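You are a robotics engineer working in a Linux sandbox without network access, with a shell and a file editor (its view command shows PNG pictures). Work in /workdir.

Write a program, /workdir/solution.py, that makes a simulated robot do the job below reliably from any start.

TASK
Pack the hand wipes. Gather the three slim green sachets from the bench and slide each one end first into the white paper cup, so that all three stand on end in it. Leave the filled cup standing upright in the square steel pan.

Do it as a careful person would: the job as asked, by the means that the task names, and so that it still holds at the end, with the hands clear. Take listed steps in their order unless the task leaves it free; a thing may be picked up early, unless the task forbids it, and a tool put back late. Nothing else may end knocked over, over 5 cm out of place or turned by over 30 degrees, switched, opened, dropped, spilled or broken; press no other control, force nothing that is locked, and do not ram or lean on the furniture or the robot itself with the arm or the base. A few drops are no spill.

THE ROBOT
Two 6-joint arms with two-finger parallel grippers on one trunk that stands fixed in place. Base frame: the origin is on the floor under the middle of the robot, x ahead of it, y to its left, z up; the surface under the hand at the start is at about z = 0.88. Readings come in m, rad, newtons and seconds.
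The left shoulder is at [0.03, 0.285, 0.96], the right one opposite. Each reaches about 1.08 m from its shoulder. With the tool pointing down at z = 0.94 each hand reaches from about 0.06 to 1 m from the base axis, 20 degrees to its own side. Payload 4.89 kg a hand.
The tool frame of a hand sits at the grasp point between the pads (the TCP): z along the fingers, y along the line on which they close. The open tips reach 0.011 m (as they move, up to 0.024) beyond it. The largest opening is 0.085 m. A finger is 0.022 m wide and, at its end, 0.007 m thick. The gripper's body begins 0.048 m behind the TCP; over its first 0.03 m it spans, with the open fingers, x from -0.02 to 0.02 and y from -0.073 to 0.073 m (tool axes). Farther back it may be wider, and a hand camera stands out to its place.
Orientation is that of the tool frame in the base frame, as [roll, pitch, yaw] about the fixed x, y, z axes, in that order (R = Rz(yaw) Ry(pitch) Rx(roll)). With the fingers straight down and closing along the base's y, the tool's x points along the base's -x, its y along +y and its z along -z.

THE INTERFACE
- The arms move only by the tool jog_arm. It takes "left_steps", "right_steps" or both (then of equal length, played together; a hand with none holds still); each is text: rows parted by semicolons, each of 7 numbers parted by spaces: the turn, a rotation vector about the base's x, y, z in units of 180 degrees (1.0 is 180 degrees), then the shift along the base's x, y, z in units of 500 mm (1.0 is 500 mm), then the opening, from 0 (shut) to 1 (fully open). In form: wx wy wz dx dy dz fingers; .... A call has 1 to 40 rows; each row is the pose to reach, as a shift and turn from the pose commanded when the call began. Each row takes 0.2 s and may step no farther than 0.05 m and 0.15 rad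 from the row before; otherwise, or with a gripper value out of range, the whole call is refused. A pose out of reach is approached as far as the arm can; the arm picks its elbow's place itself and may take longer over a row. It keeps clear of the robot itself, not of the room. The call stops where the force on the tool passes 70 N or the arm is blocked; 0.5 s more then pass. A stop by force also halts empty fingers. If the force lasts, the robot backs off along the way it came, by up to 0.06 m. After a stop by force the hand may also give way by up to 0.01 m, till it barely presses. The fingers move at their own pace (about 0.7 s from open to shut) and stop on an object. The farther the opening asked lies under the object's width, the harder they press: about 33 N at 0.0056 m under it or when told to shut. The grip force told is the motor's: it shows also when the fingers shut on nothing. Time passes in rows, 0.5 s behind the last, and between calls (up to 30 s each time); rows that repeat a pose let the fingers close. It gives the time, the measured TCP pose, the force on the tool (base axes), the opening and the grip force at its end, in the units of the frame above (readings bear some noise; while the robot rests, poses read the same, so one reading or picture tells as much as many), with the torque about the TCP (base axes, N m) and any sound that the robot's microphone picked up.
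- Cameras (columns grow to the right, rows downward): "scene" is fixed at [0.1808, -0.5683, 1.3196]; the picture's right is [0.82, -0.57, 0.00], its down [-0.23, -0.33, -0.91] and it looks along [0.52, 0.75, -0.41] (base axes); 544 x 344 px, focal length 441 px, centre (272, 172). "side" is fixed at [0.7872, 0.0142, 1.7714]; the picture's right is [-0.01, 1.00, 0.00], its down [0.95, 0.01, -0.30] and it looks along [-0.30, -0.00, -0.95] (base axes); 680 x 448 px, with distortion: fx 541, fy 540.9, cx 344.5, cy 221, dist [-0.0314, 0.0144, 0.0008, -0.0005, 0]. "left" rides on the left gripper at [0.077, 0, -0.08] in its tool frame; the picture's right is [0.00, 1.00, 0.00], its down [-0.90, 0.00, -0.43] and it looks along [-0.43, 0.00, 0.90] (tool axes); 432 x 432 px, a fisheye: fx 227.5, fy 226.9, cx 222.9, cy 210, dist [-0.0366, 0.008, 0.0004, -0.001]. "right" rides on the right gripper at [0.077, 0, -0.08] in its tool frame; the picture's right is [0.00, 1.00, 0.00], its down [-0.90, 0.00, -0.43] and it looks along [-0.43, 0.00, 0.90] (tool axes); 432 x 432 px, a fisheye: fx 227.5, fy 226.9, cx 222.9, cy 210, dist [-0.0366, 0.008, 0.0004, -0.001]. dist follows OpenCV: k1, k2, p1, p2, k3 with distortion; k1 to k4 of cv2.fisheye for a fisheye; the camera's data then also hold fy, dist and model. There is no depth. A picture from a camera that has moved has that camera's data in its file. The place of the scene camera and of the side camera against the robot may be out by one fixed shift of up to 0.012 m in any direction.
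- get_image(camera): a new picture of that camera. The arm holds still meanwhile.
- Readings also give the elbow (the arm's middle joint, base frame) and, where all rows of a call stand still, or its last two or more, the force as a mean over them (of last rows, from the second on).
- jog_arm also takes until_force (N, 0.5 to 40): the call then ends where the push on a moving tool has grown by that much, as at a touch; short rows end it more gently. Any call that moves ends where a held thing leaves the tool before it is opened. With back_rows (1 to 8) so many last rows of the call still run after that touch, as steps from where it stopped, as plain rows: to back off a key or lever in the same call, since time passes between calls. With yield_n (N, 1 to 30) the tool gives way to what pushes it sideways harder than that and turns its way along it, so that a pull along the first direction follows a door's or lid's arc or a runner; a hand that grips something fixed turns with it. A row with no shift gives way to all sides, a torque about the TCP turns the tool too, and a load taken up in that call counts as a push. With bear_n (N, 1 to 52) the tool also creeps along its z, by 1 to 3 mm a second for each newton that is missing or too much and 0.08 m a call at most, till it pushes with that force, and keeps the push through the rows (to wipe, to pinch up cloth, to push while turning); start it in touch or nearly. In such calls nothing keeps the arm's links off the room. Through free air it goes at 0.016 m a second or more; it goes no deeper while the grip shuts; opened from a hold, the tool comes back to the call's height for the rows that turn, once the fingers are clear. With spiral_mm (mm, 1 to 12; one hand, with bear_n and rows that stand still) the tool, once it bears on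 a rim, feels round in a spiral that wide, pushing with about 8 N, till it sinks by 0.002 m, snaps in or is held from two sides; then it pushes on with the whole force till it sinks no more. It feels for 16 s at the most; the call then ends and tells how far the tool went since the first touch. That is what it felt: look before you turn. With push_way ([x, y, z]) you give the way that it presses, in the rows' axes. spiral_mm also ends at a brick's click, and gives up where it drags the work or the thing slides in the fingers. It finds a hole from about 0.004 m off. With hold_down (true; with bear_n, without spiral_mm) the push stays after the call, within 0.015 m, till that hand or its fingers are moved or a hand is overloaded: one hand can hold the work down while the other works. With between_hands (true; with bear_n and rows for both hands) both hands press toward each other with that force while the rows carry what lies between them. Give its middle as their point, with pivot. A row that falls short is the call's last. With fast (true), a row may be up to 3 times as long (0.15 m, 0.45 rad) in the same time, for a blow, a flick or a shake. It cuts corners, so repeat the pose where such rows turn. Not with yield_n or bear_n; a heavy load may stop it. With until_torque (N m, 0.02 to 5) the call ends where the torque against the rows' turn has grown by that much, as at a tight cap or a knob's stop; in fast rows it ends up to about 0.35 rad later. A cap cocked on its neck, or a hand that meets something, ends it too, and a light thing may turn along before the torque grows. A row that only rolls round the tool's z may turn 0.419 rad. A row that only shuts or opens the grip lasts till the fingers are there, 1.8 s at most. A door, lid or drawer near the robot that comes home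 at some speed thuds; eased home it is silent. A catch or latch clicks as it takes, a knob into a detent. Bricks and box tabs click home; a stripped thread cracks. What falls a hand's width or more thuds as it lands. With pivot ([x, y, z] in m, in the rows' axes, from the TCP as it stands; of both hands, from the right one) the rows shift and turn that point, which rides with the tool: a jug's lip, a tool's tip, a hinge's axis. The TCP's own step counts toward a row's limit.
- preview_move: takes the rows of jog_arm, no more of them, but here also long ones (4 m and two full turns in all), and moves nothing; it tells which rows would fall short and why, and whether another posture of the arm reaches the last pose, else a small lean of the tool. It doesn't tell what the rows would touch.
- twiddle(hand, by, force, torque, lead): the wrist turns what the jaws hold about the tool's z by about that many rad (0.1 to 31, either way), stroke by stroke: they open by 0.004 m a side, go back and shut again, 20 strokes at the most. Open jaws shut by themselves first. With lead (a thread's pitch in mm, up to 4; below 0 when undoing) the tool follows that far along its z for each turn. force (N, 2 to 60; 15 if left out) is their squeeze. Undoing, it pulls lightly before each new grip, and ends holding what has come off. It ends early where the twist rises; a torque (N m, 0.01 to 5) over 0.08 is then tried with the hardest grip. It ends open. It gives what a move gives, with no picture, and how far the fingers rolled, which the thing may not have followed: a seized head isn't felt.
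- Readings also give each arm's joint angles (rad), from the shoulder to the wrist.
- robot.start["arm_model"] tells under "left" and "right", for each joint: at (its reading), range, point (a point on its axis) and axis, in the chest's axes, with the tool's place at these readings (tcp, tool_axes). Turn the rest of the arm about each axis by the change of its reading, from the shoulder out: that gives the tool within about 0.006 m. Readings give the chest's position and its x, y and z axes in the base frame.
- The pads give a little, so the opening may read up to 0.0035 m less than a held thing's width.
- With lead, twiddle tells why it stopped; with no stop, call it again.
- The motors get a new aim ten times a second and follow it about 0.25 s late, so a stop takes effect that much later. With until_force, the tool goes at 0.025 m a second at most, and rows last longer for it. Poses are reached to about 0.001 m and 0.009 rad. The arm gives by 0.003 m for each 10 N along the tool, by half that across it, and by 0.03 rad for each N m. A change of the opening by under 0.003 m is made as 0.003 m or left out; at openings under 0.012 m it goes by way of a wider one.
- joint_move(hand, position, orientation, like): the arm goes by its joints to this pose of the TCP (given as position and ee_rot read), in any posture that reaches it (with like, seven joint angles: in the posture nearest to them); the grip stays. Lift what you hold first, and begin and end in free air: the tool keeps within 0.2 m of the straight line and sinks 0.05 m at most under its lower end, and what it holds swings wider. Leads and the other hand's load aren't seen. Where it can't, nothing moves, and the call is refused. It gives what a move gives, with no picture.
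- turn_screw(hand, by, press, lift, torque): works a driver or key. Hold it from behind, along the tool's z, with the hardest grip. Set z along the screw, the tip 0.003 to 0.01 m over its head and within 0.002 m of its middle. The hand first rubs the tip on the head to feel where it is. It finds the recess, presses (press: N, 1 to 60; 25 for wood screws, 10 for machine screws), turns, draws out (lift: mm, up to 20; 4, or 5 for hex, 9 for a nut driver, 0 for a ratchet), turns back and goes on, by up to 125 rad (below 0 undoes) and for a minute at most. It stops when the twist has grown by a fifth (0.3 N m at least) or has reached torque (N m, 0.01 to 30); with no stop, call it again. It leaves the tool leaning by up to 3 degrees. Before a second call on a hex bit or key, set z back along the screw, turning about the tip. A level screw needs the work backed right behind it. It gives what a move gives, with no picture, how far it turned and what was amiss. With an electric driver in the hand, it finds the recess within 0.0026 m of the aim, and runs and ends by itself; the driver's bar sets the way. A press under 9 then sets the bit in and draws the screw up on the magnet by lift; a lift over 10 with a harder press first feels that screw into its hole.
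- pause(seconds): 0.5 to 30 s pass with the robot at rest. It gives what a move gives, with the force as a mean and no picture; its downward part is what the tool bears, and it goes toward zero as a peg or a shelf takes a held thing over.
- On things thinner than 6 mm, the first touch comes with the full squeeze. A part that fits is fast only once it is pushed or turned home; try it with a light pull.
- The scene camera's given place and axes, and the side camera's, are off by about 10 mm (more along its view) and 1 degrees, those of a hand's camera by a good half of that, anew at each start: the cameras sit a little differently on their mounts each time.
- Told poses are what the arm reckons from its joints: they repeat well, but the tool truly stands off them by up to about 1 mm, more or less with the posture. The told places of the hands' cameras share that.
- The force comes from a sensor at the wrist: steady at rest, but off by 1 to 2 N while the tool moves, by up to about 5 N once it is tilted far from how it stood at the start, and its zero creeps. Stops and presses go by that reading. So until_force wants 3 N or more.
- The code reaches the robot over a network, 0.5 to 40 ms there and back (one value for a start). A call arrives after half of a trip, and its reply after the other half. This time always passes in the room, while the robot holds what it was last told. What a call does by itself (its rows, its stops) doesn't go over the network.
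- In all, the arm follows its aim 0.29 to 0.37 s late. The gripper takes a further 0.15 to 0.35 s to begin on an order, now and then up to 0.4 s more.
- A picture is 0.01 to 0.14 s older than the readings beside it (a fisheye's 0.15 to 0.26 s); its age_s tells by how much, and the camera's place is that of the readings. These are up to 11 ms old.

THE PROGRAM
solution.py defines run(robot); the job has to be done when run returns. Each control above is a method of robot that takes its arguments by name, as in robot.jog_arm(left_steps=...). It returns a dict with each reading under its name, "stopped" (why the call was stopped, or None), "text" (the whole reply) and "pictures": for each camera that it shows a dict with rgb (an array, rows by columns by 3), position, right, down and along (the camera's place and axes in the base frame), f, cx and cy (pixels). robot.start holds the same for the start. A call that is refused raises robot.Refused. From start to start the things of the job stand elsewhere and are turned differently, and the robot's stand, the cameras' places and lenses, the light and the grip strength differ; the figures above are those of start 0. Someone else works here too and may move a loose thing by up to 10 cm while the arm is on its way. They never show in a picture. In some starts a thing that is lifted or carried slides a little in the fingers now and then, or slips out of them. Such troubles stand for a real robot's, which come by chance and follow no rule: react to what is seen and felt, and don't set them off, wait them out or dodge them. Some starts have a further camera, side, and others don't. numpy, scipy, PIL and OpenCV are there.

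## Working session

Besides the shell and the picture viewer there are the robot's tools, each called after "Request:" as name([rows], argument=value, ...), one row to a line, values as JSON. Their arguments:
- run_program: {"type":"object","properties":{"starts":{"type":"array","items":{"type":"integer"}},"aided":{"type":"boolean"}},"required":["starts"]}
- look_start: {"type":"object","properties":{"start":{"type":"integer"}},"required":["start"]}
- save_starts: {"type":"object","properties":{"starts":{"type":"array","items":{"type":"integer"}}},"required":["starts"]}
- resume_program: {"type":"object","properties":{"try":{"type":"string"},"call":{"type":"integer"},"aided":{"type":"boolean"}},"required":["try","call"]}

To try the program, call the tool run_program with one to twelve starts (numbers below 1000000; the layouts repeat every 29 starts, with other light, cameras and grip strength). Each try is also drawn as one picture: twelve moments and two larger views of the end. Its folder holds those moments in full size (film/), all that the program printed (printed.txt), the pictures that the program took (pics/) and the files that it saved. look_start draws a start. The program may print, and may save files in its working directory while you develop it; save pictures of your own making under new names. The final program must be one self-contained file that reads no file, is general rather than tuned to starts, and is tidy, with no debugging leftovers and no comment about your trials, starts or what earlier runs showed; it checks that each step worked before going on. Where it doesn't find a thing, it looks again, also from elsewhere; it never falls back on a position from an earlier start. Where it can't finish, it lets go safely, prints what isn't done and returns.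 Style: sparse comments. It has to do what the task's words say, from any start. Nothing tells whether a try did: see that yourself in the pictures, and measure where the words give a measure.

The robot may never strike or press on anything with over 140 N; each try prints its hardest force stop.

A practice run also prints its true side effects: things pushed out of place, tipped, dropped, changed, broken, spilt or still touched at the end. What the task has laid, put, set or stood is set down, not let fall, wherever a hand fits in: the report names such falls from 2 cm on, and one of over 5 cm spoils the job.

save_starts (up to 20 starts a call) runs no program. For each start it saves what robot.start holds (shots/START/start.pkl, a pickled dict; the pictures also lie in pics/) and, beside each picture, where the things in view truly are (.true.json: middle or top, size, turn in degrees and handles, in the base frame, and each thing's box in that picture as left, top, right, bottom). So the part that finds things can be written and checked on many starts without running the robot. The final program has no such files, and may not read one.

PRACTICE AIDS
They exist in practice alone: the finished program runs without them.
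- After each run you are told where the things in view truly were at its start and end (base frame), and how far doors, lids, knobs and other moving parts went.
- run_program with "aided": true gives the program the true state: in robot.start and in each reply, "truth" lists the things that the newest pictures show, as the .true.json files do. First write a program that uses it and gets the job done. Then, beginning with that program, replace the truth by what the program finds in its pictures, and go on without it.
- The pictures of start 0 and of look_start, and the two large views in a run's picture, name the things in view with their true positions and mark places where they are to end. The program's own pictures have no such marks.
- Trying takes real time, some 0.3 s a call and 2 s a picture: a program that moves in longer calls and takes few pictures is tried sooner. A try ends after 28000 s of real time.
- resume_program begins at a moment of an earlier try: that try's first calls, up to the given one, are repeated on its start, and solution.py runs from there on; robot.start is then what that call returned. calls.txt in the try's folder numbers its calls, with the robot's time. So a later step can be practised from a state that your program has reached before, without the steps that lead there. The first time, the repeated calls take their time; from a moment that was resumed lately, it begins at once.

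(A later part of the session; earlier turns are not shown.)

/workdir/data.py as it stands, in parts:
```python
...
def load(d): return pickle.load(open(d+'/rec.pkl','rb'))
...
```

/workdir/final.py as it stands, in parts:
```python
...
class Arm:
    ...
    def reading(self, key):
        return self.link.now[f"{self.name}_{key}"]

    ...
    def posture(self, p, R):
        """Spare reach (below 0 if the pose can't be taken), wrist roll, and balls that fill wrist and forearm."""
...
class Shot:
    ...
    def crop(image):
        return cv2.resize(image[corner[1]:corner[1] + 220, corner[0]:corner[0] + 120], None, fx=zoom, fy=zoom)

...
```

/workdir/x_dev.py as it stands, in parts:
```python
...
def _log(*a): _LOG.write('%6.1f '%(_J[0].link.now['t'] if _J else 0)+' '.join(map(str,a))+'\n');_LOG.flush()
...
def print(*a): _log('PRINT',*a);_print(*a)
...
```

Request:
run_program(starts=[15881,66429,120074,199937,287215,350006,444719,499151,620388,703562,858840,999127], aided=false)

```text
start 15881: the program ran to its end; ended at 274 s after 138 calls; force stops 0; side effects: none; picture: runs/031_start15881/film.png
truly, at the start (base frame, m): wipe sachet middle [0.631, -0.12, 0.882], turned -90.0 degrees; wipes cup top [0.935, 0.074, 0.886], turned 146.0 degrees; wipe sachet middle [0.631, 0.06, 0.882], turned -90.0 degrees; wipe sachet middle [0.631, -0.03, 0.882], turned -90.0 degrees; paper cup middle [0.935, 0.074, 0.934], turned 146.0 degrees; steel pan top [0.619, 0.355, 0.884], turned 140.0 degrees; steel food pan middle [0.619, 0.355, 0.93], turned 140.0 degrees; top utensil cabinet drawer middle [0.788, 0.315, 0.749], slid to 0.0 (shut 0.0, open 0.475)
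truly, at the end (base frame, m): wipe sachet middle [0.627, 0.362, 0.938], turned 122.0 degrees; wipes cup top [0.621, 0.356, 0.89], turned 165.0 degrees; wipe sachet middle [0.632, 0.363, 0.938], turned 122.0 degrees; wipe sachet middle [0.623, 0.361, 0.938], turned 122.0 degrees; paper cup middle [0.621, 0.356, 0.938], turned 165.0 degrees; steel pan top [0.619, 0.355, 0.884], turned 140.0 degrees; steel food pan middle [0.619, 0.355, 0.93], turned 140.0 degrees; dish brush middle [0.665, -0.57, 0.9], turned -90.0 degrees
truly, parts that move: top utensil cabinet drawer slides from 0 (shut) to 475 (open) mm: 0 at the start, 0 to 0 on the way, 0 at the end; supplies cabinet drawer slides from 0 (shut) to 475 (open) mm: 0 at the start, 0 to 0 on the way, 0 at the end; second utensil cabinet drawer slides from 0 (shut) to 475 (open) mm: 0 at the start, 0 to 0 on the way, 0 at the end; spray bottle trigger turns from 0 (shut) to 20 (open) degrees: -0 at the start, -0 to -0 on the way, -0 at the end

start 66429: the program ran to its end; ended at 279 s after 142 calls; force stops 0; side effects: none; picture: runs/031_start66429/film.png
truly, at the start (base frame, m): wipe sachet middle [0.631, -0.22, 0.882], turned -90.0 degrees; wipes cup top [0.913, -0.08, 0.886], turned 59.0 degrees; wipe sachet middle [0.631, -0.04, 0.882], turned -90.0 degrees; wipe sachet middle [0.631, -0.13, 0.882], turned -90.0 degrees; paper cup middle [0.913, -0.08, 0.934], turned 59.0 degrees; steel pan top [0.716, 0.161, 0.884], turned -79.0 degrees; mug middle [0.87, -0.6, 0.927], turned -130.0 degrees; dinner plate middle [0.945, -0.38, 0.892], turned -90.0 degrees; steel food pan middle [0.716, 0.161, 0.93], turned -79.0 degrees; dish brush middle [0.665, -0.67, 0.9], turned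 -90.0 degrees; supplies cabinet drawer middle [0.787, -0.315, 0.744], slid to 0.0 (shut 0.0, open 0.475)
truly, at the end (base frame, m): wipe sachet middle [0.727, 0.157, 0.938], turned 58.0 degrees; wipes cup top [0.717, 0.162, 0.89], turned 68.0 degrees; wipe sachet middle [0.723, 0.159, 0.938], turned 58.0 degrees; wipe sachet middle [0.73, 0.155, 0.938], turned 58.0 degrees; paper cup middle [0.717, 0.162, 0.938], turned 68.0 degrees; steel pan top [0.716, 0.161, 0.884], turned -79.0 degrees; steel food pan middle [0.716, 0.161, 0.93], turned -79.0 degrees; top utensil cabinet drawer middle [0.788, 0.215, 0.749], slid to 0.0 (shut 0.0, open 0.475)
truly, parts that move: supplies cabinet drawer slides from 0 (shut) to 475 (open) mm: 0 at the start, 0 to 0 on the way, 0 at the end; top utensil cabinet drawer slides from 0 (shut) to 475 (open) mm: 0 at the start, 0 to 0 on the way, 0 at the end; spray bottle trigger turns from 0 (shut) to 20 (open) degrees: -0 at the start, -0 to -0 on the way, -0 at the end; second utensil cabinet drawer slides from 0 (shut) to 475 (open) mm: 0 at the start, 0 to 0 on the way, 0 at the end

start 120074: the program ran to its end; ended at 274 s after 133 calls; force stops 0; side effects: none; picture: runs/031_start120074/film.png
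truly, at the start (base frame, m): wipe sachet middle [0.681, -0.12, 0.882], turned -90.0 degrees; wipes cup top [0.851, 0.158, 0.886], turned -101.0 degrees; wipe sachet middle [0.681, 0.06, 0.882], turned -90.0 degrees; wipe sachet middle [0.681, -0.03, 0.882], turned -90.0 degrees; paper cup middle [0.851, 0.158, 0.934], turned -101.0 degrees; steel pan top [0.659, 0.292, 0.884], turned -11.0 degrees; steel food pan middle [0.659, 0.292, 0.93], turned -11.0 degrees
truly, at the end (base frame, m): wipe sachet middle [0.669, 0.297, 0.939], turned 129.0 degrees; wipes cup top [0.66, 0.292, 0.89], turned -71.0 degrees; wipe sachet middle [0.672, 0.301, 0.939], turned 129.0 degrees; wipe sachet middle [0.664, 0.296, 0.939], turned 129.0 degrees; paper cup middle [0.66, 0.292, 0.938], turned -71.0 degrees; steel pan top [0.659, 0.292, 0.884], turned -11.0 degrees; steel food pan middle [0.659, 0.292, 0.93], turned -11.0 degrees; dish brush middle [0.715, -0.57, 0.9], turned -90.0 degrees
truly, parts that move: dial turns from 0 (shut) to 355 (open) degrees: 0 at the start, 0 to 0 on the way, 0 at the end; supplies cabinet drawer slides from 0 (shut) to 475 (open) mm: 0 at the start, 0 to 0 on the way, 0 at the end; top utensil cabinet drawer slides from 0 (shut) to 475 (open) mm: 0 at the start, 0 to 0 on the way, 0 at the end; second utensil cabinet drawer slides from 0 (shut) to 475 (open) mm: 0 at the start, 0 to 0 on the way, 0 at the end

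start 199937: the program ran to its end; ended at 271 s after 137 calls; force stops 0; side effects: none; picture: runs/031_start199937/film.png
truly, at the start (base frame, m): wipe sachet middle [0.631, -0.17, 0.882], turned -90.0 degrees; wipes cup top [0.889, 0.002, 0.886], turned -94.0 degrees; wipe sachet middle [0.631, 0.01, 0.882], turned -90.0 degrees; wipe sachet middle [0.631, -0.08, 0.882], turned -90.0 degrees; paper cup middle [0.889, 0.002, 0.934], turned -94.0 degrees; steel pan top [0.786, 0.324, 0.884], turned 127.0 degrees; steel food pan middle [0.786, 0.324, 0.93], turned 127.0 degrees
truly, at the end (base frame, m): wipe sachet middle [0.79, 0.33, 0.938], turned 110.0 degrees; wipes cup top [0.785, 0.326, 0.89], turned -74.0 degrees; wipe sachet middle [0.798, 0.331, 0.938], turned 110.0 degrees; wipe sachet middle [0.794, 0.331, 0.938], turned 110.0 degrees; paper cup middle [0.785, 0.326, 0.938], turned -74.0 degrees; steel pan top [0.786, 0.324, 0.884], turned 127.0 degrees; steel food pan middle [0.786, 0.324, 0.93], turned 127.0 degrees; top utensil cabinet drawer middle [0.788, 0.265, 0.749], slid to 0.0 (shut 0.0, open 0.475); dish brush middle [0.665, -0.62, 0.9], turned -90.0 degrees
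truly, parts that move: supplies cabinet drawer slides from 0 (shut) to 475 (open) mm: 0 at the start, 0 to 0 on the way, 0 at the end; top utensil cabinet drawer slides from 0 (shut) to 475 (open) mm: 0 at the start, 0 to 0 on the way, 0 at the end; second utensil cabinet drawer slides from 0 (shut) to 475 (open) mm: 0 at the start, 0 to 0 on the way, 0 at the end; spray bottle trigger turns from 0 (shut) to 20 (open) degrees: -0 at the start, -0 to -0 on the way, -0 at the end

start 287215: the program ran to its end; ended at 288 s after 141 calls; force stops 0; side effects: none; picture: runs/031_start287215/film.png
truly, at the start (base frame, m): wipe sachet middle [0.681, -0.17, 0.882], turned -90.0 degrees; wipes cup top [0.902, -0.059, 0.886], turned -100.0 degrees; wipe sachet middle [0.681, 0.01, 0.882], turned -90.0 degrees; wipe sachet middle [0.681, -0.08, 0.882], turned -90.0 degrees; paper cup middle [0.902, -0.059, 0.934], turned -100.0 degrees; steel pan top [0.7, 0.41, 0.884], turned 34.0 degrees; steel food pan middle [0.7, 0.41, 0.93], turned 34.0 degrees
truly, at the end (base frame, m): wipe sachet middle [0.71, 0.414, 0.938], turned 102.0 degrees; wipes cup top [0.7, 0.41, 0.89], turned -93.0 degrees; wipe sachet middle [0.706, 0.412, 0.938], turned 102.0 degrees; wipe sachet middle [0.714, 0.414, 0.939], turned 102.0 degrees; paper cup middle [0.7, 0.41, 0.938], turned -93.0 degrees; steel pan top [0.7, 0.41, 0.884], turned 34.0 degrees; steel food pan middle [0.7, 0.41, 0.93], turned 34.0 degrees
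truly, parts that move: supplies cabinet drawer slides from 0 (shut) to 475 (open) mm: 0 at the start, 0 to 0 on the way, 0 at the end; top utensil cabinet drawer slides from 0 (shut) to 475 (open) mm: 0 at the start, 0 to 0 on the way, 0 at the end; spray bottle trigger turns from 0 (shut) to 20 (open) degrees: -0 at the start, -0 to -0 on the way, -0 at the end; second utensil cabinet drawer slides from 0 (shut) to 475 (open) mm: 0 at the start, 0 to 0 on the way, 0 at the end

start 350006: the program ran to its end; ended at 284 s after 138 calls; force stops 0; side effects: none; picture: runs/031_start350006/film.png
truly, at the start (base frame, m): wipe sachet middle [0.581, -0.22, 0.882], turned -90.0 degrees; wipes cup top [0.779, 0.022, 0.886], turned -46.0 degrees; wipe sachet middle [0.581, -0.04, 0.882], turned -90.0 degrees; wipe sachet middle [0.581, -0.13, 0.882], turned -90.0 degrees; paper cup middle [0.779, 0.022, 0.934], turned -46.0 degrees; steel pan top [0.632, 0.296, 0.884], turned 174.0 degrees; steel food pan middle [0.632, 0.296, 0.93], turned 174.0 degrees; top utensil cabinet drawer middle [0.738, 0.215, 0.749], slid to 0.0 (shut 0.0, open 0.475); dinner plate middle [0.895, -0.38, 0.892], turned -90.0 degrees; supplies cabinet drawer middle [0.737, -0.315, 0.744], slid to 0.0 (shut 0.0, open 0.475); mug middle [0.82, -0.6, 0.927], turned -130.0 degrees
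truly, at the end (base frame, m): wipe sachet middle [0.642, 0.3, 0.938], turned 124.0 degrees; wipes cup top [0.634, 0.295, 0.89], turned -5.0 degrees; wipe sachet middle [0.64, 0.296, 0.938], turned 124.0 degrees; wipe sachet middle [0.647, 0.303, 0.939], turned 124.0 degrees; paper cup middle [0.634, 0.295, 0.938], turned -5.0 degrees; steel pan top [0.632, 0.296, 0.884], turned 174.0 degrees; steel food pan middle [0.632, 0.296, 0.93], turned 174.0 degrees; dish brush middle [0.615, -0.67, 0.9], turned -90.0 degrees; top utensil cabinet drawer middle [0.738, 0.215, 0.749], slid to 0.0 (shut 0.0, open 0.475)
truly, parts that move: top utensil cabinet drawer slides from 0 (shut) to 475 (open) mm: 0 at the start, 0 to 0 on the way, 0 at the end; supplies cabinet drawer slides from 0 (shut) to 475 (open) mm: 0 at the start, 0 to 0 on the way, 0 at the end; second utensil cabinet drawer slides from 0 (shut) to 475 (open) mm: 0 at the start, 0 to 0 on the way, 0 at the end

start 444719: the program ran to its end; ended at 264 s after 139 calls; force stops 0; side effects: none; picture: runs/031_start444719/film.png
truly, at the start (base frame, m): wipe sachet middle [0.631, -0.12, 0.882], turned -90.0 degrees; wipes cup top [0.812, 0.038, 0.886], turned 83.0 degrees; wipe sachet middle [0.631, 0.06, 0.882], turned -90.0 degrees; wipe sachet middle [0.631, -0.03, 0.882], turned -90.0 degrees; paper cup middle [0.812, 0.038, 0.934], turned 83.0 degrees; steel pan top [0.723, 0.275, 0.884], turned -168.0 degrees; steel food pan middle [0.723, 0.275, 0.93], turned -168.0 degrees; top utensil cabinet drawer middle [0.788, 0.315, 0.749], slid to 0.0 (shut 0.0, open 0.475)
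truly, at the end (base frame, m): wipe sachet middle [0.738, 0.273, 0.938], turned 82.0 degrees; wipes cup top [0.724, 0.275, 0.89], turned 73.0 degrees; wipe sachet middle [0.73, 0.275, 0.938], turned 82.0 degrees; wipe sachet middle [0.734, 0.273, 0.938], turned 82.0 degrees; paper cup middle [0.724, 0.275, 0.938], turned 73.0 degrees; steel pan top [0.723, 0.275, 0.884], turned -168.0 degrees; steel food pan middle [0.723, 0.275, 0.93], turned -168.0 degrees; dish brush middle [0.665, -0.57, 0.9], turned -90.0 degrees; top utensil cabinet drawer middle [0.788, 0.315, 0.749], slid to 0.0 (shut 0.0, open 0.475)
truly, parts that move: top utensil cabinet drawer slides from 0 (shut) to 475 (open) mm: 0 at the start, 0 to 0 on the way, 0 at the end; dial turns from 0 (shut) to 355 (open) degrees: 0 at the start, 0 to 0 on the way, 0 at the end; supplies cabinet drawer slides from 0 (shut) to 475 (open) mm: 0 at the start, 0 to 0 on the way, 0 at the end; second utensil cabinet drawer slides from 0 (shut) to 475 (open) mm: 0 at the start, 0 to 0 on the way, 0 at the end

start 499151: the program ran to its end; ended at 261 s after 133 calls; force stops 0; side effects: none; picture: runs/031_start499151/film.png
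truly, at the start (base frame, m): wipe sachet middle [0.631, -0.12, 0.882], turned -90.0 degrees; wipes cup top [0.836, 0.27, 0.886], turned -171.0 degrees; wipe sachet middle [0.631, 0.06, 0.882], turned -90.0 degrees; wipe sachet middle [0.631, -0.03, 0.882], turned -90.0 degrees; paper cup middle [0.836, 0.27, 0.934], turned -171.0 degrees; steel pan top [0.776, 0.429, 0.884], turned -103.0 degrees; steel food pan middle [0.776, 0.429, 0.93], turned -103.0 degrees
truly, at the end (base frame, m): wipe sachet middle [0.782, 0.432, 0.939], turned 110.0 degrees; wipes cup top [0.777, 0.429, 0.89], turned -172.0 degrees; wipe sachet middle [0.79, 0.435, 0.939], turned 110.0 degrees; wipe sachet middle [0.786, 0.433, 0.939], turned 110.0 degrees; paper cup middle [0.777, 0.429, 0.938], turned -172.0 degrees; steel pan top [0.776, 0.429, 0.884], turned -103.0 degrees; steel food pan middle [0.776, 0.429, 0.93], turned -103.0 degrees; side plate middle [0.915, 0.719, 0.909], turned -39.0 degrees; side plate middle [0.915, 0.72, 0.902], turned -56.0 degrees; side plate middle [0.915, 0.719, 0.896], turned -73.0 degrees; dish brush middle [0.665, -0.57, 0.9], turned -90.0 degrees; side plate middle [0.915, 0.72, 0.89], turned -90.0 degrees; top utensil cabinet drawer middle [0.788, 0.315, 0.749], slid to 0.0 (shut 0.0, open 0.475)
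truly, parts that move: supplies cabinet drawer slides from 0 (shut) to 475 (open) mm: 0 at the start, 0 to 0 on the way, 0 at the end; top utensil cabinet drawer slides from 0 (shut) to 475 (open) mm: 0 at the start, 0 to 0 on the way, 0 at the end; second utensil cabinet drawer slides from 0 (shut) to 475 (open) mm: 0 at the start, 0 to 0 on the way, 0 at the end

start 620388: the program ran to its end; ended at 263 s after 136 calls; force stops 0; side effects: none; picture: runs/031_start620388/film.png
truly, at the start (base frame, m): wipe sachet middle [0.631, -0.17, 0.882], turned -90.0 degrees; wipes cup top [0.846, 0.062, 0.886], turned -21.0 degrees; wipe sachet middle [0.631, 0.01, 0.882], turned -90.0 degrees; wipe sachet middle [0.631, -0.08, 0.882], turned -90.0 degrees; paper cup middle [0.846, 0.062, 0.934], turned -21.0 degrees; steel pan top [0.693, 0.385, 0.884], turned -154.0 degrees; steel food pan middle [0.693, 0.385, 0.93], turned -154.0 degrees
truly, at the end (base frame, m): wipe sachet middle [0.707, 0.388, 0.938], turned 102.0 degrees; wipes cup top [0.694, 0.385, 0.89], turned -21.0 degrees; wipe sachet middle [0.699, 0.386, 0.938], turned 102.0 degrees; wipe sachet middle [0.703, 0.387, 0.938], turned 102.0 degrees; paper cup middle [0.694, 0.385, 0.938], turned -21.0 degrees; steel pan top [0.693, 0.385, 0.884], turned -154.0 degrees; steel food pan middle [0.693, 0.385, 0.93], turned -154.0 degrees; dish brush middle [0.665, -0.62, 0.9], turned -90.0 degrees
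truly, parts that move: supplies cabinet drawer slides from 0 (shut) to 475 (open) mm: 0 at the start, 0 to 0 on the way, 0 at the end; top utensil cabinet drawer slides from 0 (shut) to 475 (open) mm: 0 at the start, 0 to 0 on the way, 0 at the end; second utensil cabinet drawer slides from 0 (shut) to 475 (open) mm: 0 at the start, 0 to 0 on the way, 0 at the end

start 703562: the program ran to its end; ended at 258 s after 132 calls; force stops 0; side effects: none; picture: runs/031_start703562/film.png
truly, at the start (base frame, m): wipe sachet middle [0.631, -0.17, 0.882], turned -90.0 degrees; wipes cup top [0.801, 0.124, 0.886], turned 65.0 degrees; wipe sachet middle [0.631, 0.01, 0.882], turned -90.0 degrees; wipe sachet middle [0.631, -0.08, 0.882], turned -90.0 degrees; paper cup middle [0.801, 0.124, 0.934], turned 65.0 degrees; steel pan top [0.735, 0.272, 0.884], turned 8.0 degrees; steel food pan middle [0.735, 0.272, 0.93], turned 8.0 degrees
truly, at the end (base frame, m): wipe sachet middle [0.75, 0.273, 0.939], turned 98.0 degrees; wipes cup top [0.735, 0.272, 0.89], turned 64.0 degrees; wipe sachet middle [0.745, 0.275, 0.939], turned 98.0 degrees; wipe sachet middle [0.741, 0.274, 0.939], turned 99.0 degrees; paper cup middle [0.735, 0.272, 0.938], turned 64.0 degrees; steel pan top [0.735, 0.272, 0.884], turned 8.0 degrees; steel food pan middle [0.735, 0.272, 0.93], turned 8.0 degrees; dish brush middle [0.665, -0.62, 0.9], turned -90.0 degrees; top utensil cabinet drawer middle [0.788, 0.265, 0.749], slid to 0.0 (shut 0.0, open 0.475)
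truly, parts that move: supplies cabinet drawer slides from 0 (shut) to 475 (open) mm: 0 at the start, 0 to 0 on the way, 0 at the end; top utensil cabinet drawer slides from 0 (shut) to 475 (open) mm: 0 at the start, 0 to 0 on the way, 0 at the end; second utensil cabinet drawer slides from 0 (shut) to 475 (open) mm: 0 at the start, 0 to 0 on the way, 0 at the end

start 858840: the program ran to its end; ended at 271 s after 137 calls; force stops 0; side effects: none; picture: runs/031_start858840/film.png
truly, at the start (base frame, m): wipe sachet middle [0.581, -0.22, 0.882], turned -90.0 degrees; wipes cup top [0.779, 0.022, 0.886], turned -46.0 degrees; wipe sachet middle [0.581, -0.04, 0.882], turned -90.0 degrees; wipe sachet middle [0.581, -0.13, 0.882], turned -90.0 degrees; paper cup middle [0.779, 0.022, 0.934], turned -46.0 degrees; steel pan top [0.632, 0.296, 0.884], turned 174.0 degrees; steel food pan middle [0.632, 0.296, 0.93], turned 174.0 degrees; dinner plate middle [0.895, -0.38, 0.892], turned -90.0 degrees; supplies cabinet drawer middle [0.737, -0.315, 0.744], slid to 0.0 (shut 0.0, open 0.475); top utensil cabinet drawer middle [0.738, 0.215, 0.749], slid to 0.0 (shut 0.0, open 0.475)
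truly, at the end (base frame, m): wipe sachet middle [0.647, 0.304, 0.939], turned 127.0 degrees; wipes cup top [0.638, 0.296, 0.89], turned -8.0 degrees; wipe sachet middle [0.643, 0.301, 0.939], turned 127.0 degrees; wipe sachet middle [0.651, 0.306, 0.939], turned 127.0 degrees; paper cup middle [0.638, 0.296, 0.938], turned -8.0 degrees; steel pan top [0.632, 0.296, 0.884], turned 174.0 degrees; steel food pan middle [0.632, 0.296, 0.93], turned 174.0 degrees; dish brush middle [0.615, -0.67, 0.9], turned -90.0 degrees; top utensil cabinet drawer middle [0.738, 0.215, 0.749], slid to 0.0 (shut 0.0, open 0.475)
truly, parts that move: supplies cabinet drawer slides from 0 (shut) to 475 (open) mm: 0 at the start, 0 to 0 on the way, 0 at the end; top utensil cabinet drawer slides from 0 (shut) to 475 (open) mm: 0 at the start, 0 to 0 on the way, 0 at the end; second utensil cabinet drawer slides from 0 (shut) to 475 (open) mm: 0 at the start, 0 to 0 on the way, 0 at the end

start 999127: the program ran to its end; ended at 496 s after 240 calls; force stops 0; side effects: none; picture: runs/031_start999127/film.png
truly, at the start (base frame, m): wipe sachet middle [0.631, -0.22, 0.882], turned -90.0 degrees; wipes cup top [0.913, -0.08, 0.886], turned 59.0 degrees; wipe sachet middle [0.631, -0.04, 0.882], turned -90.0 degrees; wipe sachet middle [0.631, -0.13, 0.882], turned -90.0 degrees; paper cup middle [0.913, -0.08, 0.934], turned 59.0 degrees; steel pan top [0.716, 0.161, 0.884], turned -79.0 degrees; steel food pan middle [0.716, 0.161, 0.93], turned -79.0 degrees
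truly, at the end (base frame, m): wipe sachet middle [0.725, 0.154, 0.938], turned 50.0 degrees; wipes cup top [0.717, 0.161, 0.89], turned 58.0 degrees; wipe sachet middle [0.723, 0.158, 0.938], turned 50.0 degrees; wipe sachet middle [0.729, 0.152, 0.939], turned 50.0 degrees; paper cup middle [0.717, 0.161, 0.938], turned 58.0 degrees; steel pan top [0.716, 0.161, 0.884], turned -79.0 degrees; steel food pan middle [0.716, 0.161, 0.93], turned -79.0 degrees
truly, parts that move: supplies cabinet drawer slides from 0 (shut) to 475 (open) mm: 0 at the start, 0 to 0 on the way, 0 at the end; top utensil cabinet drawer slides from 0 (shut) to 475 (open) mm: 0 at the start, 0 to 0 on the way, 0 at the end; spray bottle trigger turns from 0 (shut) to 20 (open) degrees: -0 at the start, -0 to -0 on the way, -0 at the end; second utensil cabinet drawer slides from 0 (shut) to 475 (open) mm: 0 at the start, 0 to 0 on the way, 0 at the end
Looking again: this hand can't reach into the cup.
Looking again: this hand can't reach into the cup.
Looking again: the right arm was stopped: it fell short.
```

View /workdir/runs/031_start999127/film.png

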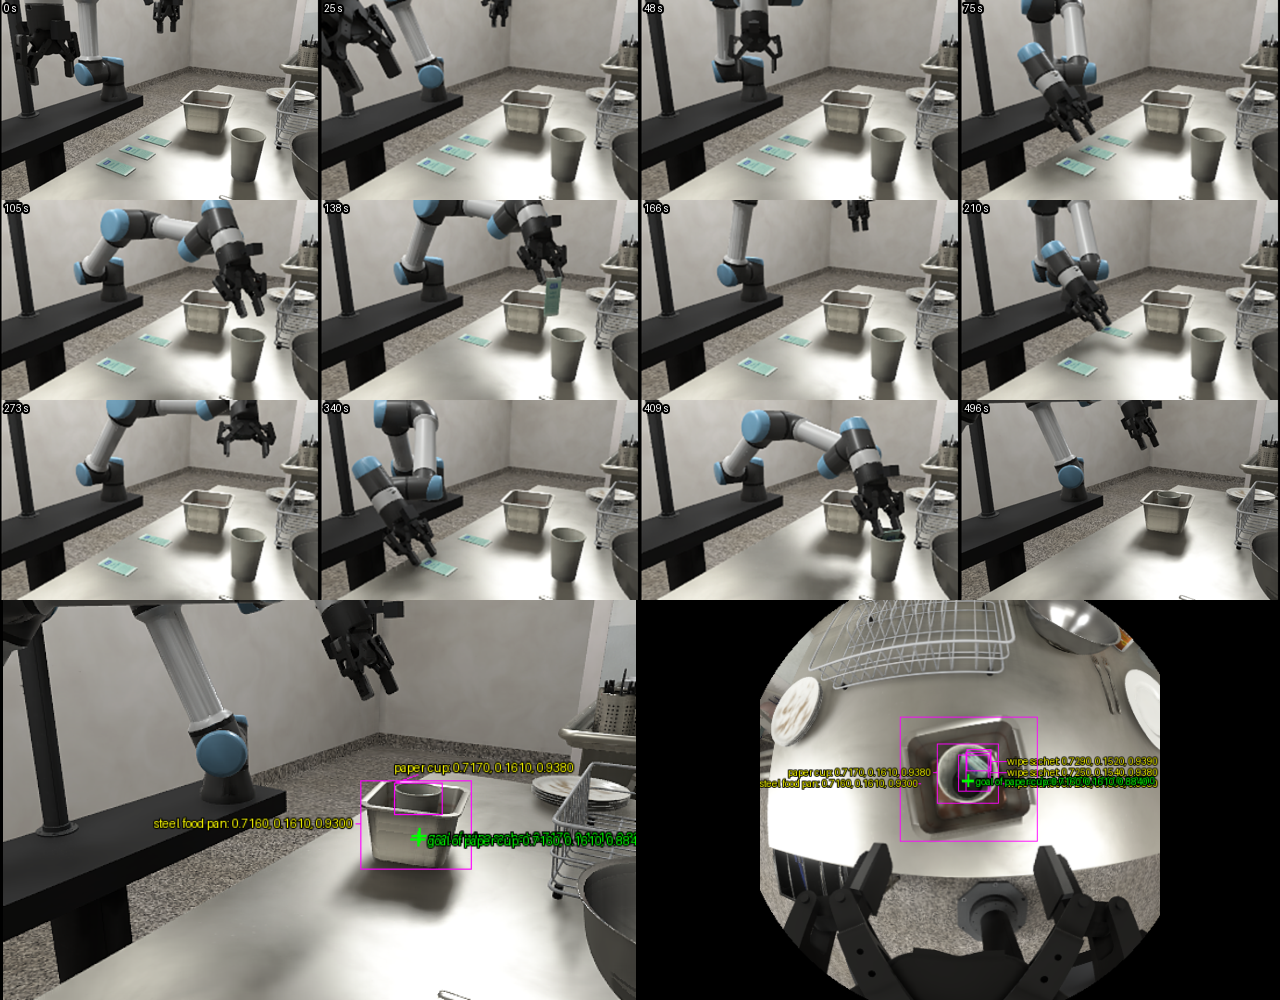

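```bash
cd /workdir && ls runs/031_start999127; python3 - <<'E'
from PIL import Image, ImageDraw
import glob, json, numpy as np
d='runs/031_start999127/pics/'
names=sorted(glob.glob(d+'*_left.png')+glob.glob(d+'*_right.png'))[14:]
for n in names:
    j=json.load(open(n[:-3]+'json'))
    print(n[len(d):-4], np.round(j['position'],3), np.round(j['along'],2), end=' | ')
names=names[:48]
im=Image.new('RGB',(160*10,176*5))
for i,n in enumerate(names):
    c=Image.open(n).crop((120,110,320,330)).resize((160,176)); ImageDraw.Draw(c).text((2,2),n[len(d):-4],fill=(255,0,0))
    im.paste(c,(160*(i%10),176*(i//10)))
im.save('tmp_999127.png')
E
```

```text
calls.txt
film
film.png
pics
printed.txt
solution.py
037_left [ 0.795 -0.024  1.251] [ 0.25 -0.21 -0.94] | 040_left [0.857 0.039 1.251] [ 0.14 -0.3  -0.94] | 044_left [ 0.469 -0.128  1.02 ] [ 0.93  0.   -0.36] | 048_left [ 0.469 -0.128  0.938] [ 0.93  0.   -0.36] | 058_left [ 0.841 -0.02   1.22 ] [ 0.22 -0.19 -0.96] | 060_left [ 0.909 -0.078  1.221] [ 0.21 -0.17 -0.96] | 070_left [ 0.896 -0.065  1.175] [ 0.2  -0.17 -0.96] | 075_left [ 0.47  -0.218  1.021] [ 0.93 -0.   -0.37] | 079_left [ 0.47  -0.218  0.937] [ 0.93 -0.   -0.37] | 089_left [ 0.843 -0.022  1.219] [ 0.19 -0.17 -0.97] | 102_left [0.61  0.272 1.27 ] [ 0.58 -0.   -0.81] | 104_left [ 0.529 -0.009  1.221] [ 0.72 -0.   -0.7 ] | 106_left [ 0.589 -0.158  1.161] [ 0.56 -0.32 -0.76] | 109_left [ 0.579 -0.149  1.2  ] [-0.12  0.14 -0.98] | 111_left [ 0.78  -0.008  1.3  ] [ 0.06 -0.05 -1.  ] | 113_left [0.779 0.192 1.281] [-0.01  0.   -1.  ] | 115_left [ 0.793 -0.024  1.25 ] [ 0.26 -0.21 -0.94] | 118_left [0.856 0.039 1.25 ] [ 0.14 -0.3  -0.94] | 121_left [ 0.469 -0.038  1.02 ] [ 0.93  0.   -0.36] | 125_left [ 0.469 -0.038  0.938] [ 0.93  0.   -0.36] | 134_left [ 0.844 -0.022  1.219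] [ 0.2  -0.16 -0.97] | 146_left [0.61  0.271 1.27 ] [ 0.58  0.   -0.81] | 148_left [ 0.53  -0.009  1.221] [ 0.71  0.   -0.7 ] | 150_left [ 0.59  -0.159  1.16 ] [ 0.56 -0.32 -0.76] | 153_left [ 0.58  -0.149  1.2  ] [-0.12  0.14 -0.98] | 155_left [ 0.78  -0.008  1.3  ] [ 0.06 -0.05 -1.  ] | 157_left [0.78  0.191 1.28 ] [-0.01  0.01 -1.  ] | 159_left [ 0.794 -0.023  1.25 ] [ 0.25 -0.22 -0.94] | 161_left [0.857 0.039 1.25 ] [ 0.14 -0.3  -0.94] | 171_left [0.61  0.271 1.27 ] [ 0.58  0.   -0.82] | 173_left [ 0.53  -0.009  1.22 ] [ 0.71  0.   -0.7 ] | 176_left [ 0.59  -0.159  1.16 ] [ 0.56 -0.32 -0.76] | 178_left [ 0.581 -0.149  1.2  ] [-0.11  0.14 -0.98] | 180_left [ 0.78  -0.009  1.3  ] [ 0.06 -0.05 -1.  ] | 182_left [0.781 0.192 1.28 ] [-0.01 -0.   -1.  ] | 184_left [ 0.794 -0.023  1.25 ] [ 0.26 -0.21 -0.94] | 187_left [0.858 0.039 1.25 ] [ 0.14 -0.3  -0.94] | 190_left [ 0.472 -0.217  1.02 ] [ 0.93  0.   -0.36] | 193_left [ 0.472 -0.216  0.937] [ 0.93  0.   -0.36] | 202_left [ 0.844 -0.023  1.22 ] [ 0.2  -0.16 -0.97] | 204_left [ 0.912 -0.081  1.223] [ 0.18 -0.15 -0.97] | 213_left [ 0.897 -0.068  1.176] [ 0.18 -0.14 -0.97] | 217_left [ 0.472 -0.038  1.031] [ 0.89  0.   -0.45] | 221_left [ 0.472 -0.037  0.949] [ 0.89  0.   -0.45] | 229_left [ 0.838 -0.018  1.218] [ 0.23 -0.19 -0.95] | 231_left [ 0.907 -0.075  1.222] [ 0.22 -0.19 -0.96] | 240_left [ 0.892 -0.06   1.176] [ 0.22 -0.19 -0.96] | 243_left [0.61  0.271 1.27 ] [ 0.58  0.   -0.81] | 245_left [ 0.53  -0.009  1.22 ] [ 0.71 -0.   -0.7 ] | 248_left [ 0.589 -0.159  1.16 ] [ 0.56 -0.33 -0.76] | 250_left [ 0.58  -0.149  1.201] [-0.12  0.14 -0.98] | 252_left [ 0.78  -0.008  1.301] [ 0.06 -0.05 -1.  ] | 254_left [0.78  0.191 1.28 ] [-0.01  0.   -1.  ] | 256_left [ 0.794 -0.024  1.25 ] [ 0.25 -0.21 -0.94] | 258_left [0.856 0.04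  1.25 ] [ 0.14 -0.31 -0.94] | 263_right [ 0.939 -0.081  1.197] [ 0.07  0.01 -1.  ] | 265_right [ 0.939 -0.08   1.132] [ 0.08  0.01 -1.  ] | 271_right [0.607 0.162 1.212] [ 0.07  0.01 -1.  ] | 276_right [0.742 0.161 1.091] [ 0.08  0.01 -1.  ] | 279_right [0.742 0.161 1.19 ] [ 0.08  0.01 -1.  ] | 
```

View /workdir/tmp_999127.png

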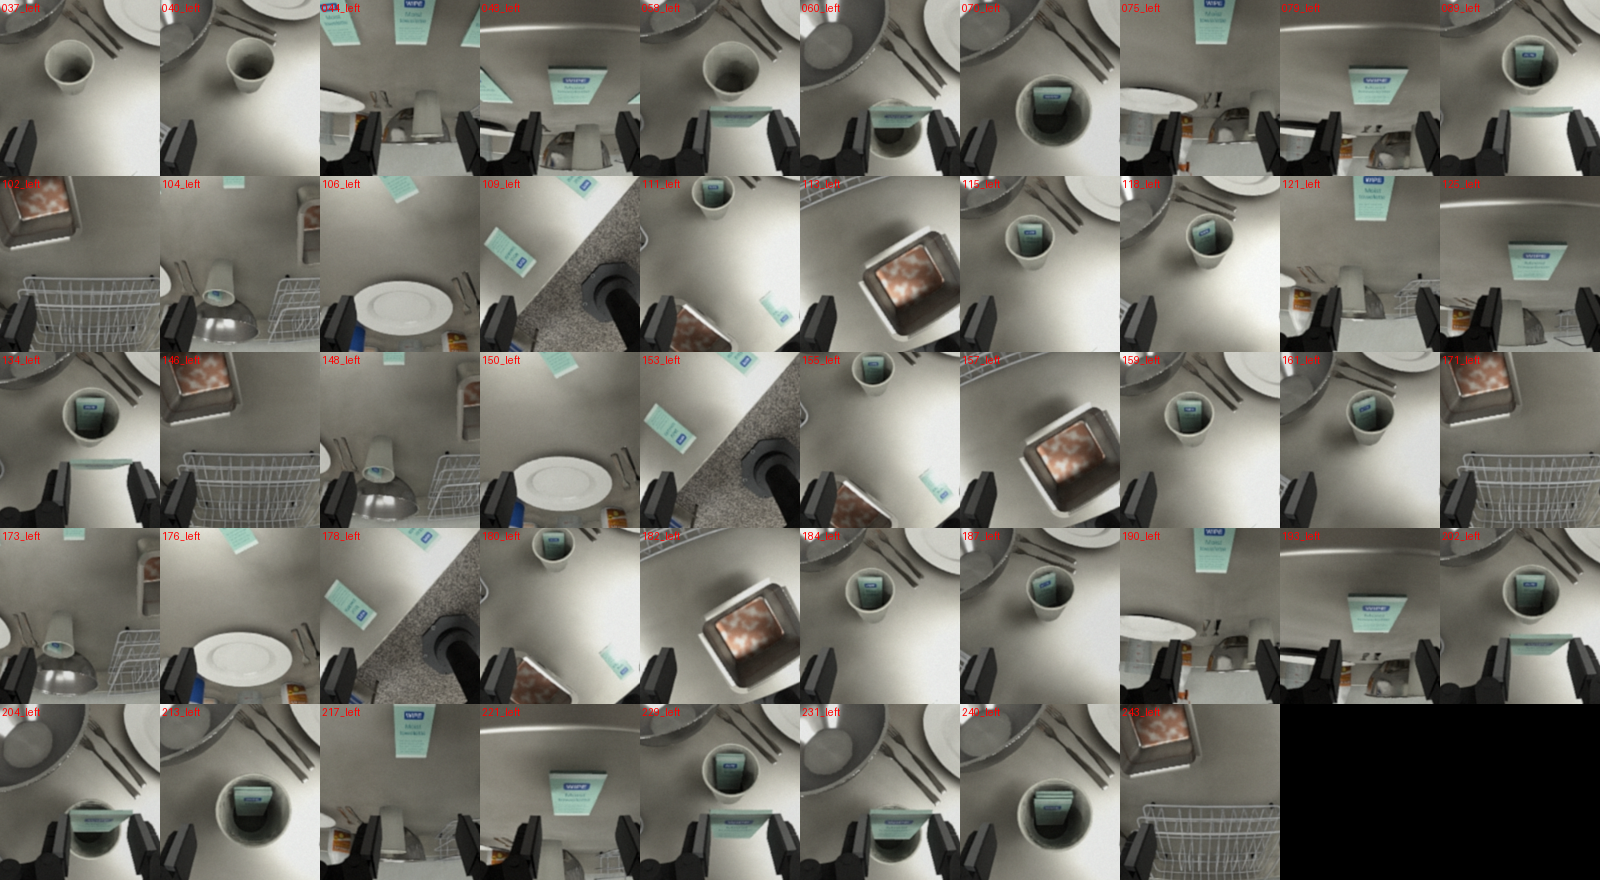

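```bash
cd /workdir && cat x_dev.py; cat build.sh; md5sum solution.py; cp solution.py clean_48of48.py; sed -n 125,146p runs/031_start999127/calls.txt
```

```text
# ---- dev logging
import pickle as _pk, sys as _sys, traceback as _tb
np.set_printoptions(legacy='1.25',precision=4,suppress=True,linewidth=200)
_LOG=open('log.txt','w');_REC=[];_J=[]
def _log(*a): _LOG.write('%6.1f '%(_J[0].link.now['t'] if _J else 0)+' '.join(map(str,a))+'\n');_LOG.flush()
_print=print
def print(*a): _log('PRINT',*a);_print(*a)
def _wrap(owner,name,fmt):
    f=owner[name] if isinstance(owner,dict) else getattr(owner,name)
    def g(*a,**k):
        r=f(*a,**k)
        try: _log(name,fmt(r,*a,**k))
        except Exception as e: _log(name,'fmt',e)
        return r
    if isinstance(owner,dict): owner[name]=g
    else: setattr(owner,name,g)
_G=globals()
_wrap(_G,'fit_sachets',lambda r,sh,*a,**k:(np.array(r[0]).round(4).tolist(),r[1].round(2),len(sh),sh[0].mount if k else ''))
_wrap(_G,'fit_rim',lambda r,sh,rim,*a,**k:('pan' if len(rim[0])!=72 else 'cup',r[0],round(float(r[1]),2),len(sh)))
_wrap(_G,'fit_hold',lambda r,*a:(round(np.degrees(r[0][0]),1),r[0][1:],round(r[1],2)))
_wrap(_G,'green_inside',lambda r,*a:round(r,3))
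_wrap(_G,'cheapest',lambda r,o:(_sys._getframe(2).f_code.co_name,round(min(x[0] for x in o),2),r and r[0].name,r and [x for x in r[1:] if np.ndim(x)<2]))
_wrap(_G,'find_stray',lambda r,*a:r is not None and (len(r),r.mean(0),np.ptp(r,axis=0)))
_wrap(Arm,'feel',lambda r,a,*b,**k:(round(r,4),a.reading('ft_force'),(a.link.now['stopped'] or '')[:70]))
_wrap(Arm,'grip',lambda r,a,o:(o,a.width,a.reading('finger_force')))
_look=Arm.look
def _lk(a,reply=None):
    if reply and a.name not in reply.get('pictures',{}): reply=None
    s=_look(a,reply);tag=_sys._getframe(1).f_code.co_name
    if tag=='look_from': tag=_sys._getframe(2).f_code.co_name
    _REC.append(dict(tag=tag,arm=a.name,pictures={a.name:s.picture},mount=a.mount.copy(),truth=a.link.now.get('truth'),r={k:v for k,v in a.link.now.items() if k not in('pictures','truth','arm_model','text')}))
    _log('look',len(_REC)-1,tag,a.name);return s
Arm.look=_lk
_init=Job.__init__
def _in(j,r): _init(j,r);_J.append(j)
Job.__init__=_in
_run=run
def run(robot):
    try: _run(robot)
    except Exception: print(_tb.format_exc())
    finally: _pk.dump(_REC,open('rec.pkl','wb'))
cd /workdir; cat p_head.py p_arm.py p_plan.py p_see.py p_see2.py p_job.py > final.py
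if [ "$1" = final ]; then cp final.py solution.py; else cat final.py x_dev.py > solution.py; fi
python3 -m py_compile solution.py && python3 -m pyflakes final.py 2>/dev/null; wc -l solution.py
82f92c3f8ad64242d4cd6cee336a9e50  solution.py
125 261.6 s jog_arm
126 261.6 s get_image
127 264.1 s jog_arm
128 264.1 s get_image
129 267.1 s jog_arm
130 267.1 s get_image
131 269.4 s jog_arm
132 269.4 s get_image
133 272.7 s jog_arm
134 277.6 s jog_arm
135 284.8 s jog_arm
136 286.3 s jog_arm
137 288.1 s jog_arm
138 295.4 s jog_arm
139 298.8 s jog_arm
140 298.8 s get_image
141 301.9 s jog_arm
142 301.9 s get_image
143 304.6 s jog_arm
144 304.7 s get_image
145 310.8 s jog_arm
146 310.8 s get_image
```

```bash
cd /workdir && cat >> x_dev.py <<'E'
_play=Arm.play
def _pl(a,poses,**g):
    ok=_play(a,poses,**g)
    if not ok and not g:
        p,R=poses[-1]
        _log('SHORT',a.name,'want',p,Rotation.from_matrix(R).as_euler('xyz'),'post',a.posture(p,R)[:2],'got',a.p,a.reading('ee_rot'),a.reading('joint angles'),a.reading('ft_force'),a.link.now['text'][:900])
    return ok
Arm.play=_pl
E
sh build.sh
```

```text
1229 solution.py
```

Request:
run_program(starts=[999127], aided=false)

```text
start 999127: the program ran to its end; ended at 465 s after 229 calls; force stops 0; side effects: none; picture: runs/032_start999127/film.png
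truly, at the start (base frame, m): wipe sachet middle [0.631, -0.22, 0.882], turned -90.0 degrees; wipes cup top [0.913, -0.08, 0.886], turned 59.0 degrees; wipe sachet middle [0.631, -0.04, 0.882], turned -90.0 degrees; wipe sachet middle [0.631, -0.13, 0.882], turned -90.0 degrees; paper cup middle [0.913, -0.08, 0.934], turned 59.0 degrees; steel pan top [0.716, 0.161, 0.884], turned -79.0 degrees; steel food pan middle [0.716, 0.161, 0.93], turned -79.0 degrees
truly, at the end (base frame, m): wipe sachet middle [0.717, 0.157, 0.938], turned 43.0 degrees; wipes cup top [0.716, 0.161, 0.89], turned 51.0 degrees; wipe sachet middle [0.721, 0.155, 0.938], turned 43.0 degrees; wipe sachet middle [0.725, 0.152, 0.938], turned 43.0 degrees; paper cup middle [0.716, 0.161, 0.938], turned 51.0 degrees; steel pan top [0.716, 0.161, 0.884], turned -79.0 degrees; steel food pan middle [0.716, 0.161, 0.93], turned -79.0 degrees
truly, parts that move: supplies cabinet drawer slides from 0 (shut) to 475 (open) mm: 0 at the start, 0 to 0 on the way, 0 at the end; top utensil cabinet drawer slides from 0 (shut) to 475 (open) mm: 0 at the start, 0 to 0 on the way, 0 at the end; spray bottle trigger turns from 0 (shut) to 20 (open) degrees: -0 at the start, -0 to -0 on the way, -0 at the end; second utensil cabinet drawer slides from 0 (shut) to 475 (open) mm: 0 at the start, 0 to 0 on the way, 0 at the end; dial turns from 0 (shut) to 355 (open) degrees: 0 at the start, 0 to 0 on the way, 0 at the end
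Looking again: this hand can't reach into the cup.
Looking again: the left arm was stopped: stopped in row 7 (left hand): the held thing left the tool; the commanded pose is now the measured one.
Not done: only 2 of the 3 sachets are known to be in the cup.
```

```bash
cd /workdir && d=$(ls -d runs/*_start999127 | tail -1); grep -E "SHORT|fit_hold|cheapest|PRINT|grip" -A0 $d/log.txt | grep -v '^--' | cut -c1-1300
```

```text
  59.2 cheapest ('plan_pick', 0.27, 'left', [array([ 0.6306, -0.1294, -0.0036]), -0.003621819688005031, 0.7504915783575618, array([0.  , 0.  , 0.11])])
  79.6 grip (0.036, 0.0409, 18.2)
  90.2 fit_hold (44.4, array([ 0.0055, -0.002 ]), 0.82)
 100.4 grip (0.044, 0.0432, 0.0)
 102.9 grip (0.036, 0.036, 0.1)
 106.4 cheapest ('plan_pick', 0.26, 'left', [array([ 0.6305, -0.2194, -0.0022]), -0.0021810589917146492, 0.7504915783575618, array([0.  , 0.  , 0.11])])
 126.5 grip (0.036, 0.0409, 18.7)
 137.1 fit_hold (55.9, array([ 0.0055, -0.001 ]), 0.62)
 137.1 PRINT Looking again: this hand can't reach into the cup.
 154.8 grip (0.052, 0.0519, 0.0)
 187.5 cheapest ('plan_pick', 0.3, 'left', [array([ 0.6305, -0.0395,  0.0003]), 0.0002904086291221166, 0.7504915783575618, array([0.  , 0.  , 0.11])])
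 208.2 grip (0.036, 0.0409, 18.6)
 218.8 fit_hold (46.6, array([ 0.007, -0.003]), 0.8)
 221.4 SHORT left want [ 0.9074 -0.0756  1.1097] [ 3.1416 -0.64   -0.6981] post (0.011131332407012362, -2.849612295018978) got [ 0.9074 -0.076   1.1092] [-3.142, -0.641, -0.696] [0.34, 1.007, 0.0, 0.412, 2.028, 1.36, 2.852] [1.2, 0.2, -1.6] t: 221.4
left_gripper_width: 0.0325
right_gripper_width: 0.0853
 221.4 PRINT Looking again: the left arm was stopped: stopped in row 7 (left hand): the held thing left the tool; the commanded pose is now the measured one.
 335.7 cheapest ('plan_pick', 3.62, 'left', [array([ 0.6341, -0.2176,  0.0012]), 0.0011903719299055707, 0.6632251157578453, array([0.  , 0.  , 0.11])])
 354.3 grip (0.036, 0.0409, 18.4)
 364.9 fit_hold (40.9, array([ 0.004, -0.002]), 0.84)
 375.1 grip (0.044, 0.0441, 0.1)
 377.9 grip (0.036, 0.036, 0.1)
 412.0 cheapest ('plan_carry', 0.71, 'right', [0.0, 0.0, 0.5235987755982988])
 441.3 grip (0.068, 0.0731, 15.0)
 460.6 grip (0.085, 0.0853, 0.0)
 464.8 PRINT Not done: only 2 of the 3 sachets are known to be in the cup.
```

```bash
cd /workdir && cat > solution.py <<'E'
def run(robot):
    s=robot.start
    print(s['stopped']); print(s['text'][:2500])
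E
```

```text
(no output)
```

Request:
resume_program(try="031_start999127", call=136)

```text
start 999127: the program ran to its end; ended at 286 s after 0 calls; force stops 0; side effects: none; picture: runs/033_start999127/film.png
truly, at the start (base frame, m): wipe sachet middle [0.631, -0.22, 0.882], turned -90.0 degrees; wipes cup top [0.913, -0.08, 0.886], turned 59.0 degrees; wipe sachet middle [0.631, -0.04, 0.882], turned -90.0 degrees; wipe sachet middle [0.631, -0.13, 0.882], turned -90.0 degrees; paper cup middle [0.913, -0.08, 0.934], turned 59.0 degrees; steel pan top [0.716, 0.161, 0.884], turned -79.0 degrees; steel food pan middle [0.716, 0.161, 0.93], turned -79.0 degrees
truly, at the end (base frame, m): wipe sachet middle [0.634, -0.219, 0.882], turned -90.0 degrees; wipes cup top [0.913, -0.08, 0.886], turned 59.0 degrees; wipe sachet middle [0.631, -0.039, 0.882], turned -90.0 degrees; wipe sachet middle [0.925, -0.088, 0.935], turned 50.0 degrees; paper cup middle [0.913, -0.08, 0.934], turned 59.0 degrees; steel pan top [0.716, 0.161, 0.884], turned -79.0 degrees; steel food pan middle [0.716, 0.161, 0.93], turned -79.0 degrees; fork middle [0.992, -0.188, 0.883], turned -88.0 degrees; fork middle [1.0, -0.222, 0.883], turned -93.0 degrees
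truly, parts that move: supplies cabinet drawer slides from 0 (shut) to 475 (open) mm: 0 at the start, 0 to 0 on the way, 0 at the end; top utensil cabinet drawer slides from 0 (shut) to 475 (open) mm: 0 at the start, 0 to 0 on the way, 0 at the end; second utensil cabinet drawer slides from 0 (shut) to 475 (open) mm: 0 at the start, 0 to 0 on the way, 0 at the end
None
t: 286.3
left_position: [0.4005, 0.5203, 1.2001]
left_ee_rot: [3.142, -0.004, -3.138]
left_ft_force: [0.1, 0.2, -0.3]
left_mean force: [-0.14, 0.29, 0.05]
left_moment: [-0.03, 0.02, 0.01]
left_gripper_width: 0.0853
left_finger_force: 0.0
left_joint angles: [-0.672, -0.368, 0.0, 1.717, 1.347, 1.573, -0.67]
left_elbow: [-0.055, 0.3191, 1.357]
right_position: [0.6628, -0.0601, 1.1033]
right_ee_rot: [3.077, 0.525, -0.126]
right_ft_force: [-0.1, 0.9, -0.5]
right_mean force: [-0.12, 0.69, -0.49]
right_moment: [-0.11, 0.05, 0.04]
right_gripper_width: 0.0525
right_finger_force: 0.1
right_joint angles: [0.295, 1.025, 0.0, 0.07, 0.583, 1.424, -2.777]
right_elbow: [0.4049, -0.308, 1.1808]
right joints allow a turn about the tool's z of: [5.76, -0.175]
chest position: [-0.0001, -0.0002, 0.9599]
chest axes: [[1.0, 0.0, 0.0], [0.0, 1.0, 0.0], [0.0, 0.0, 1.0]]
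```

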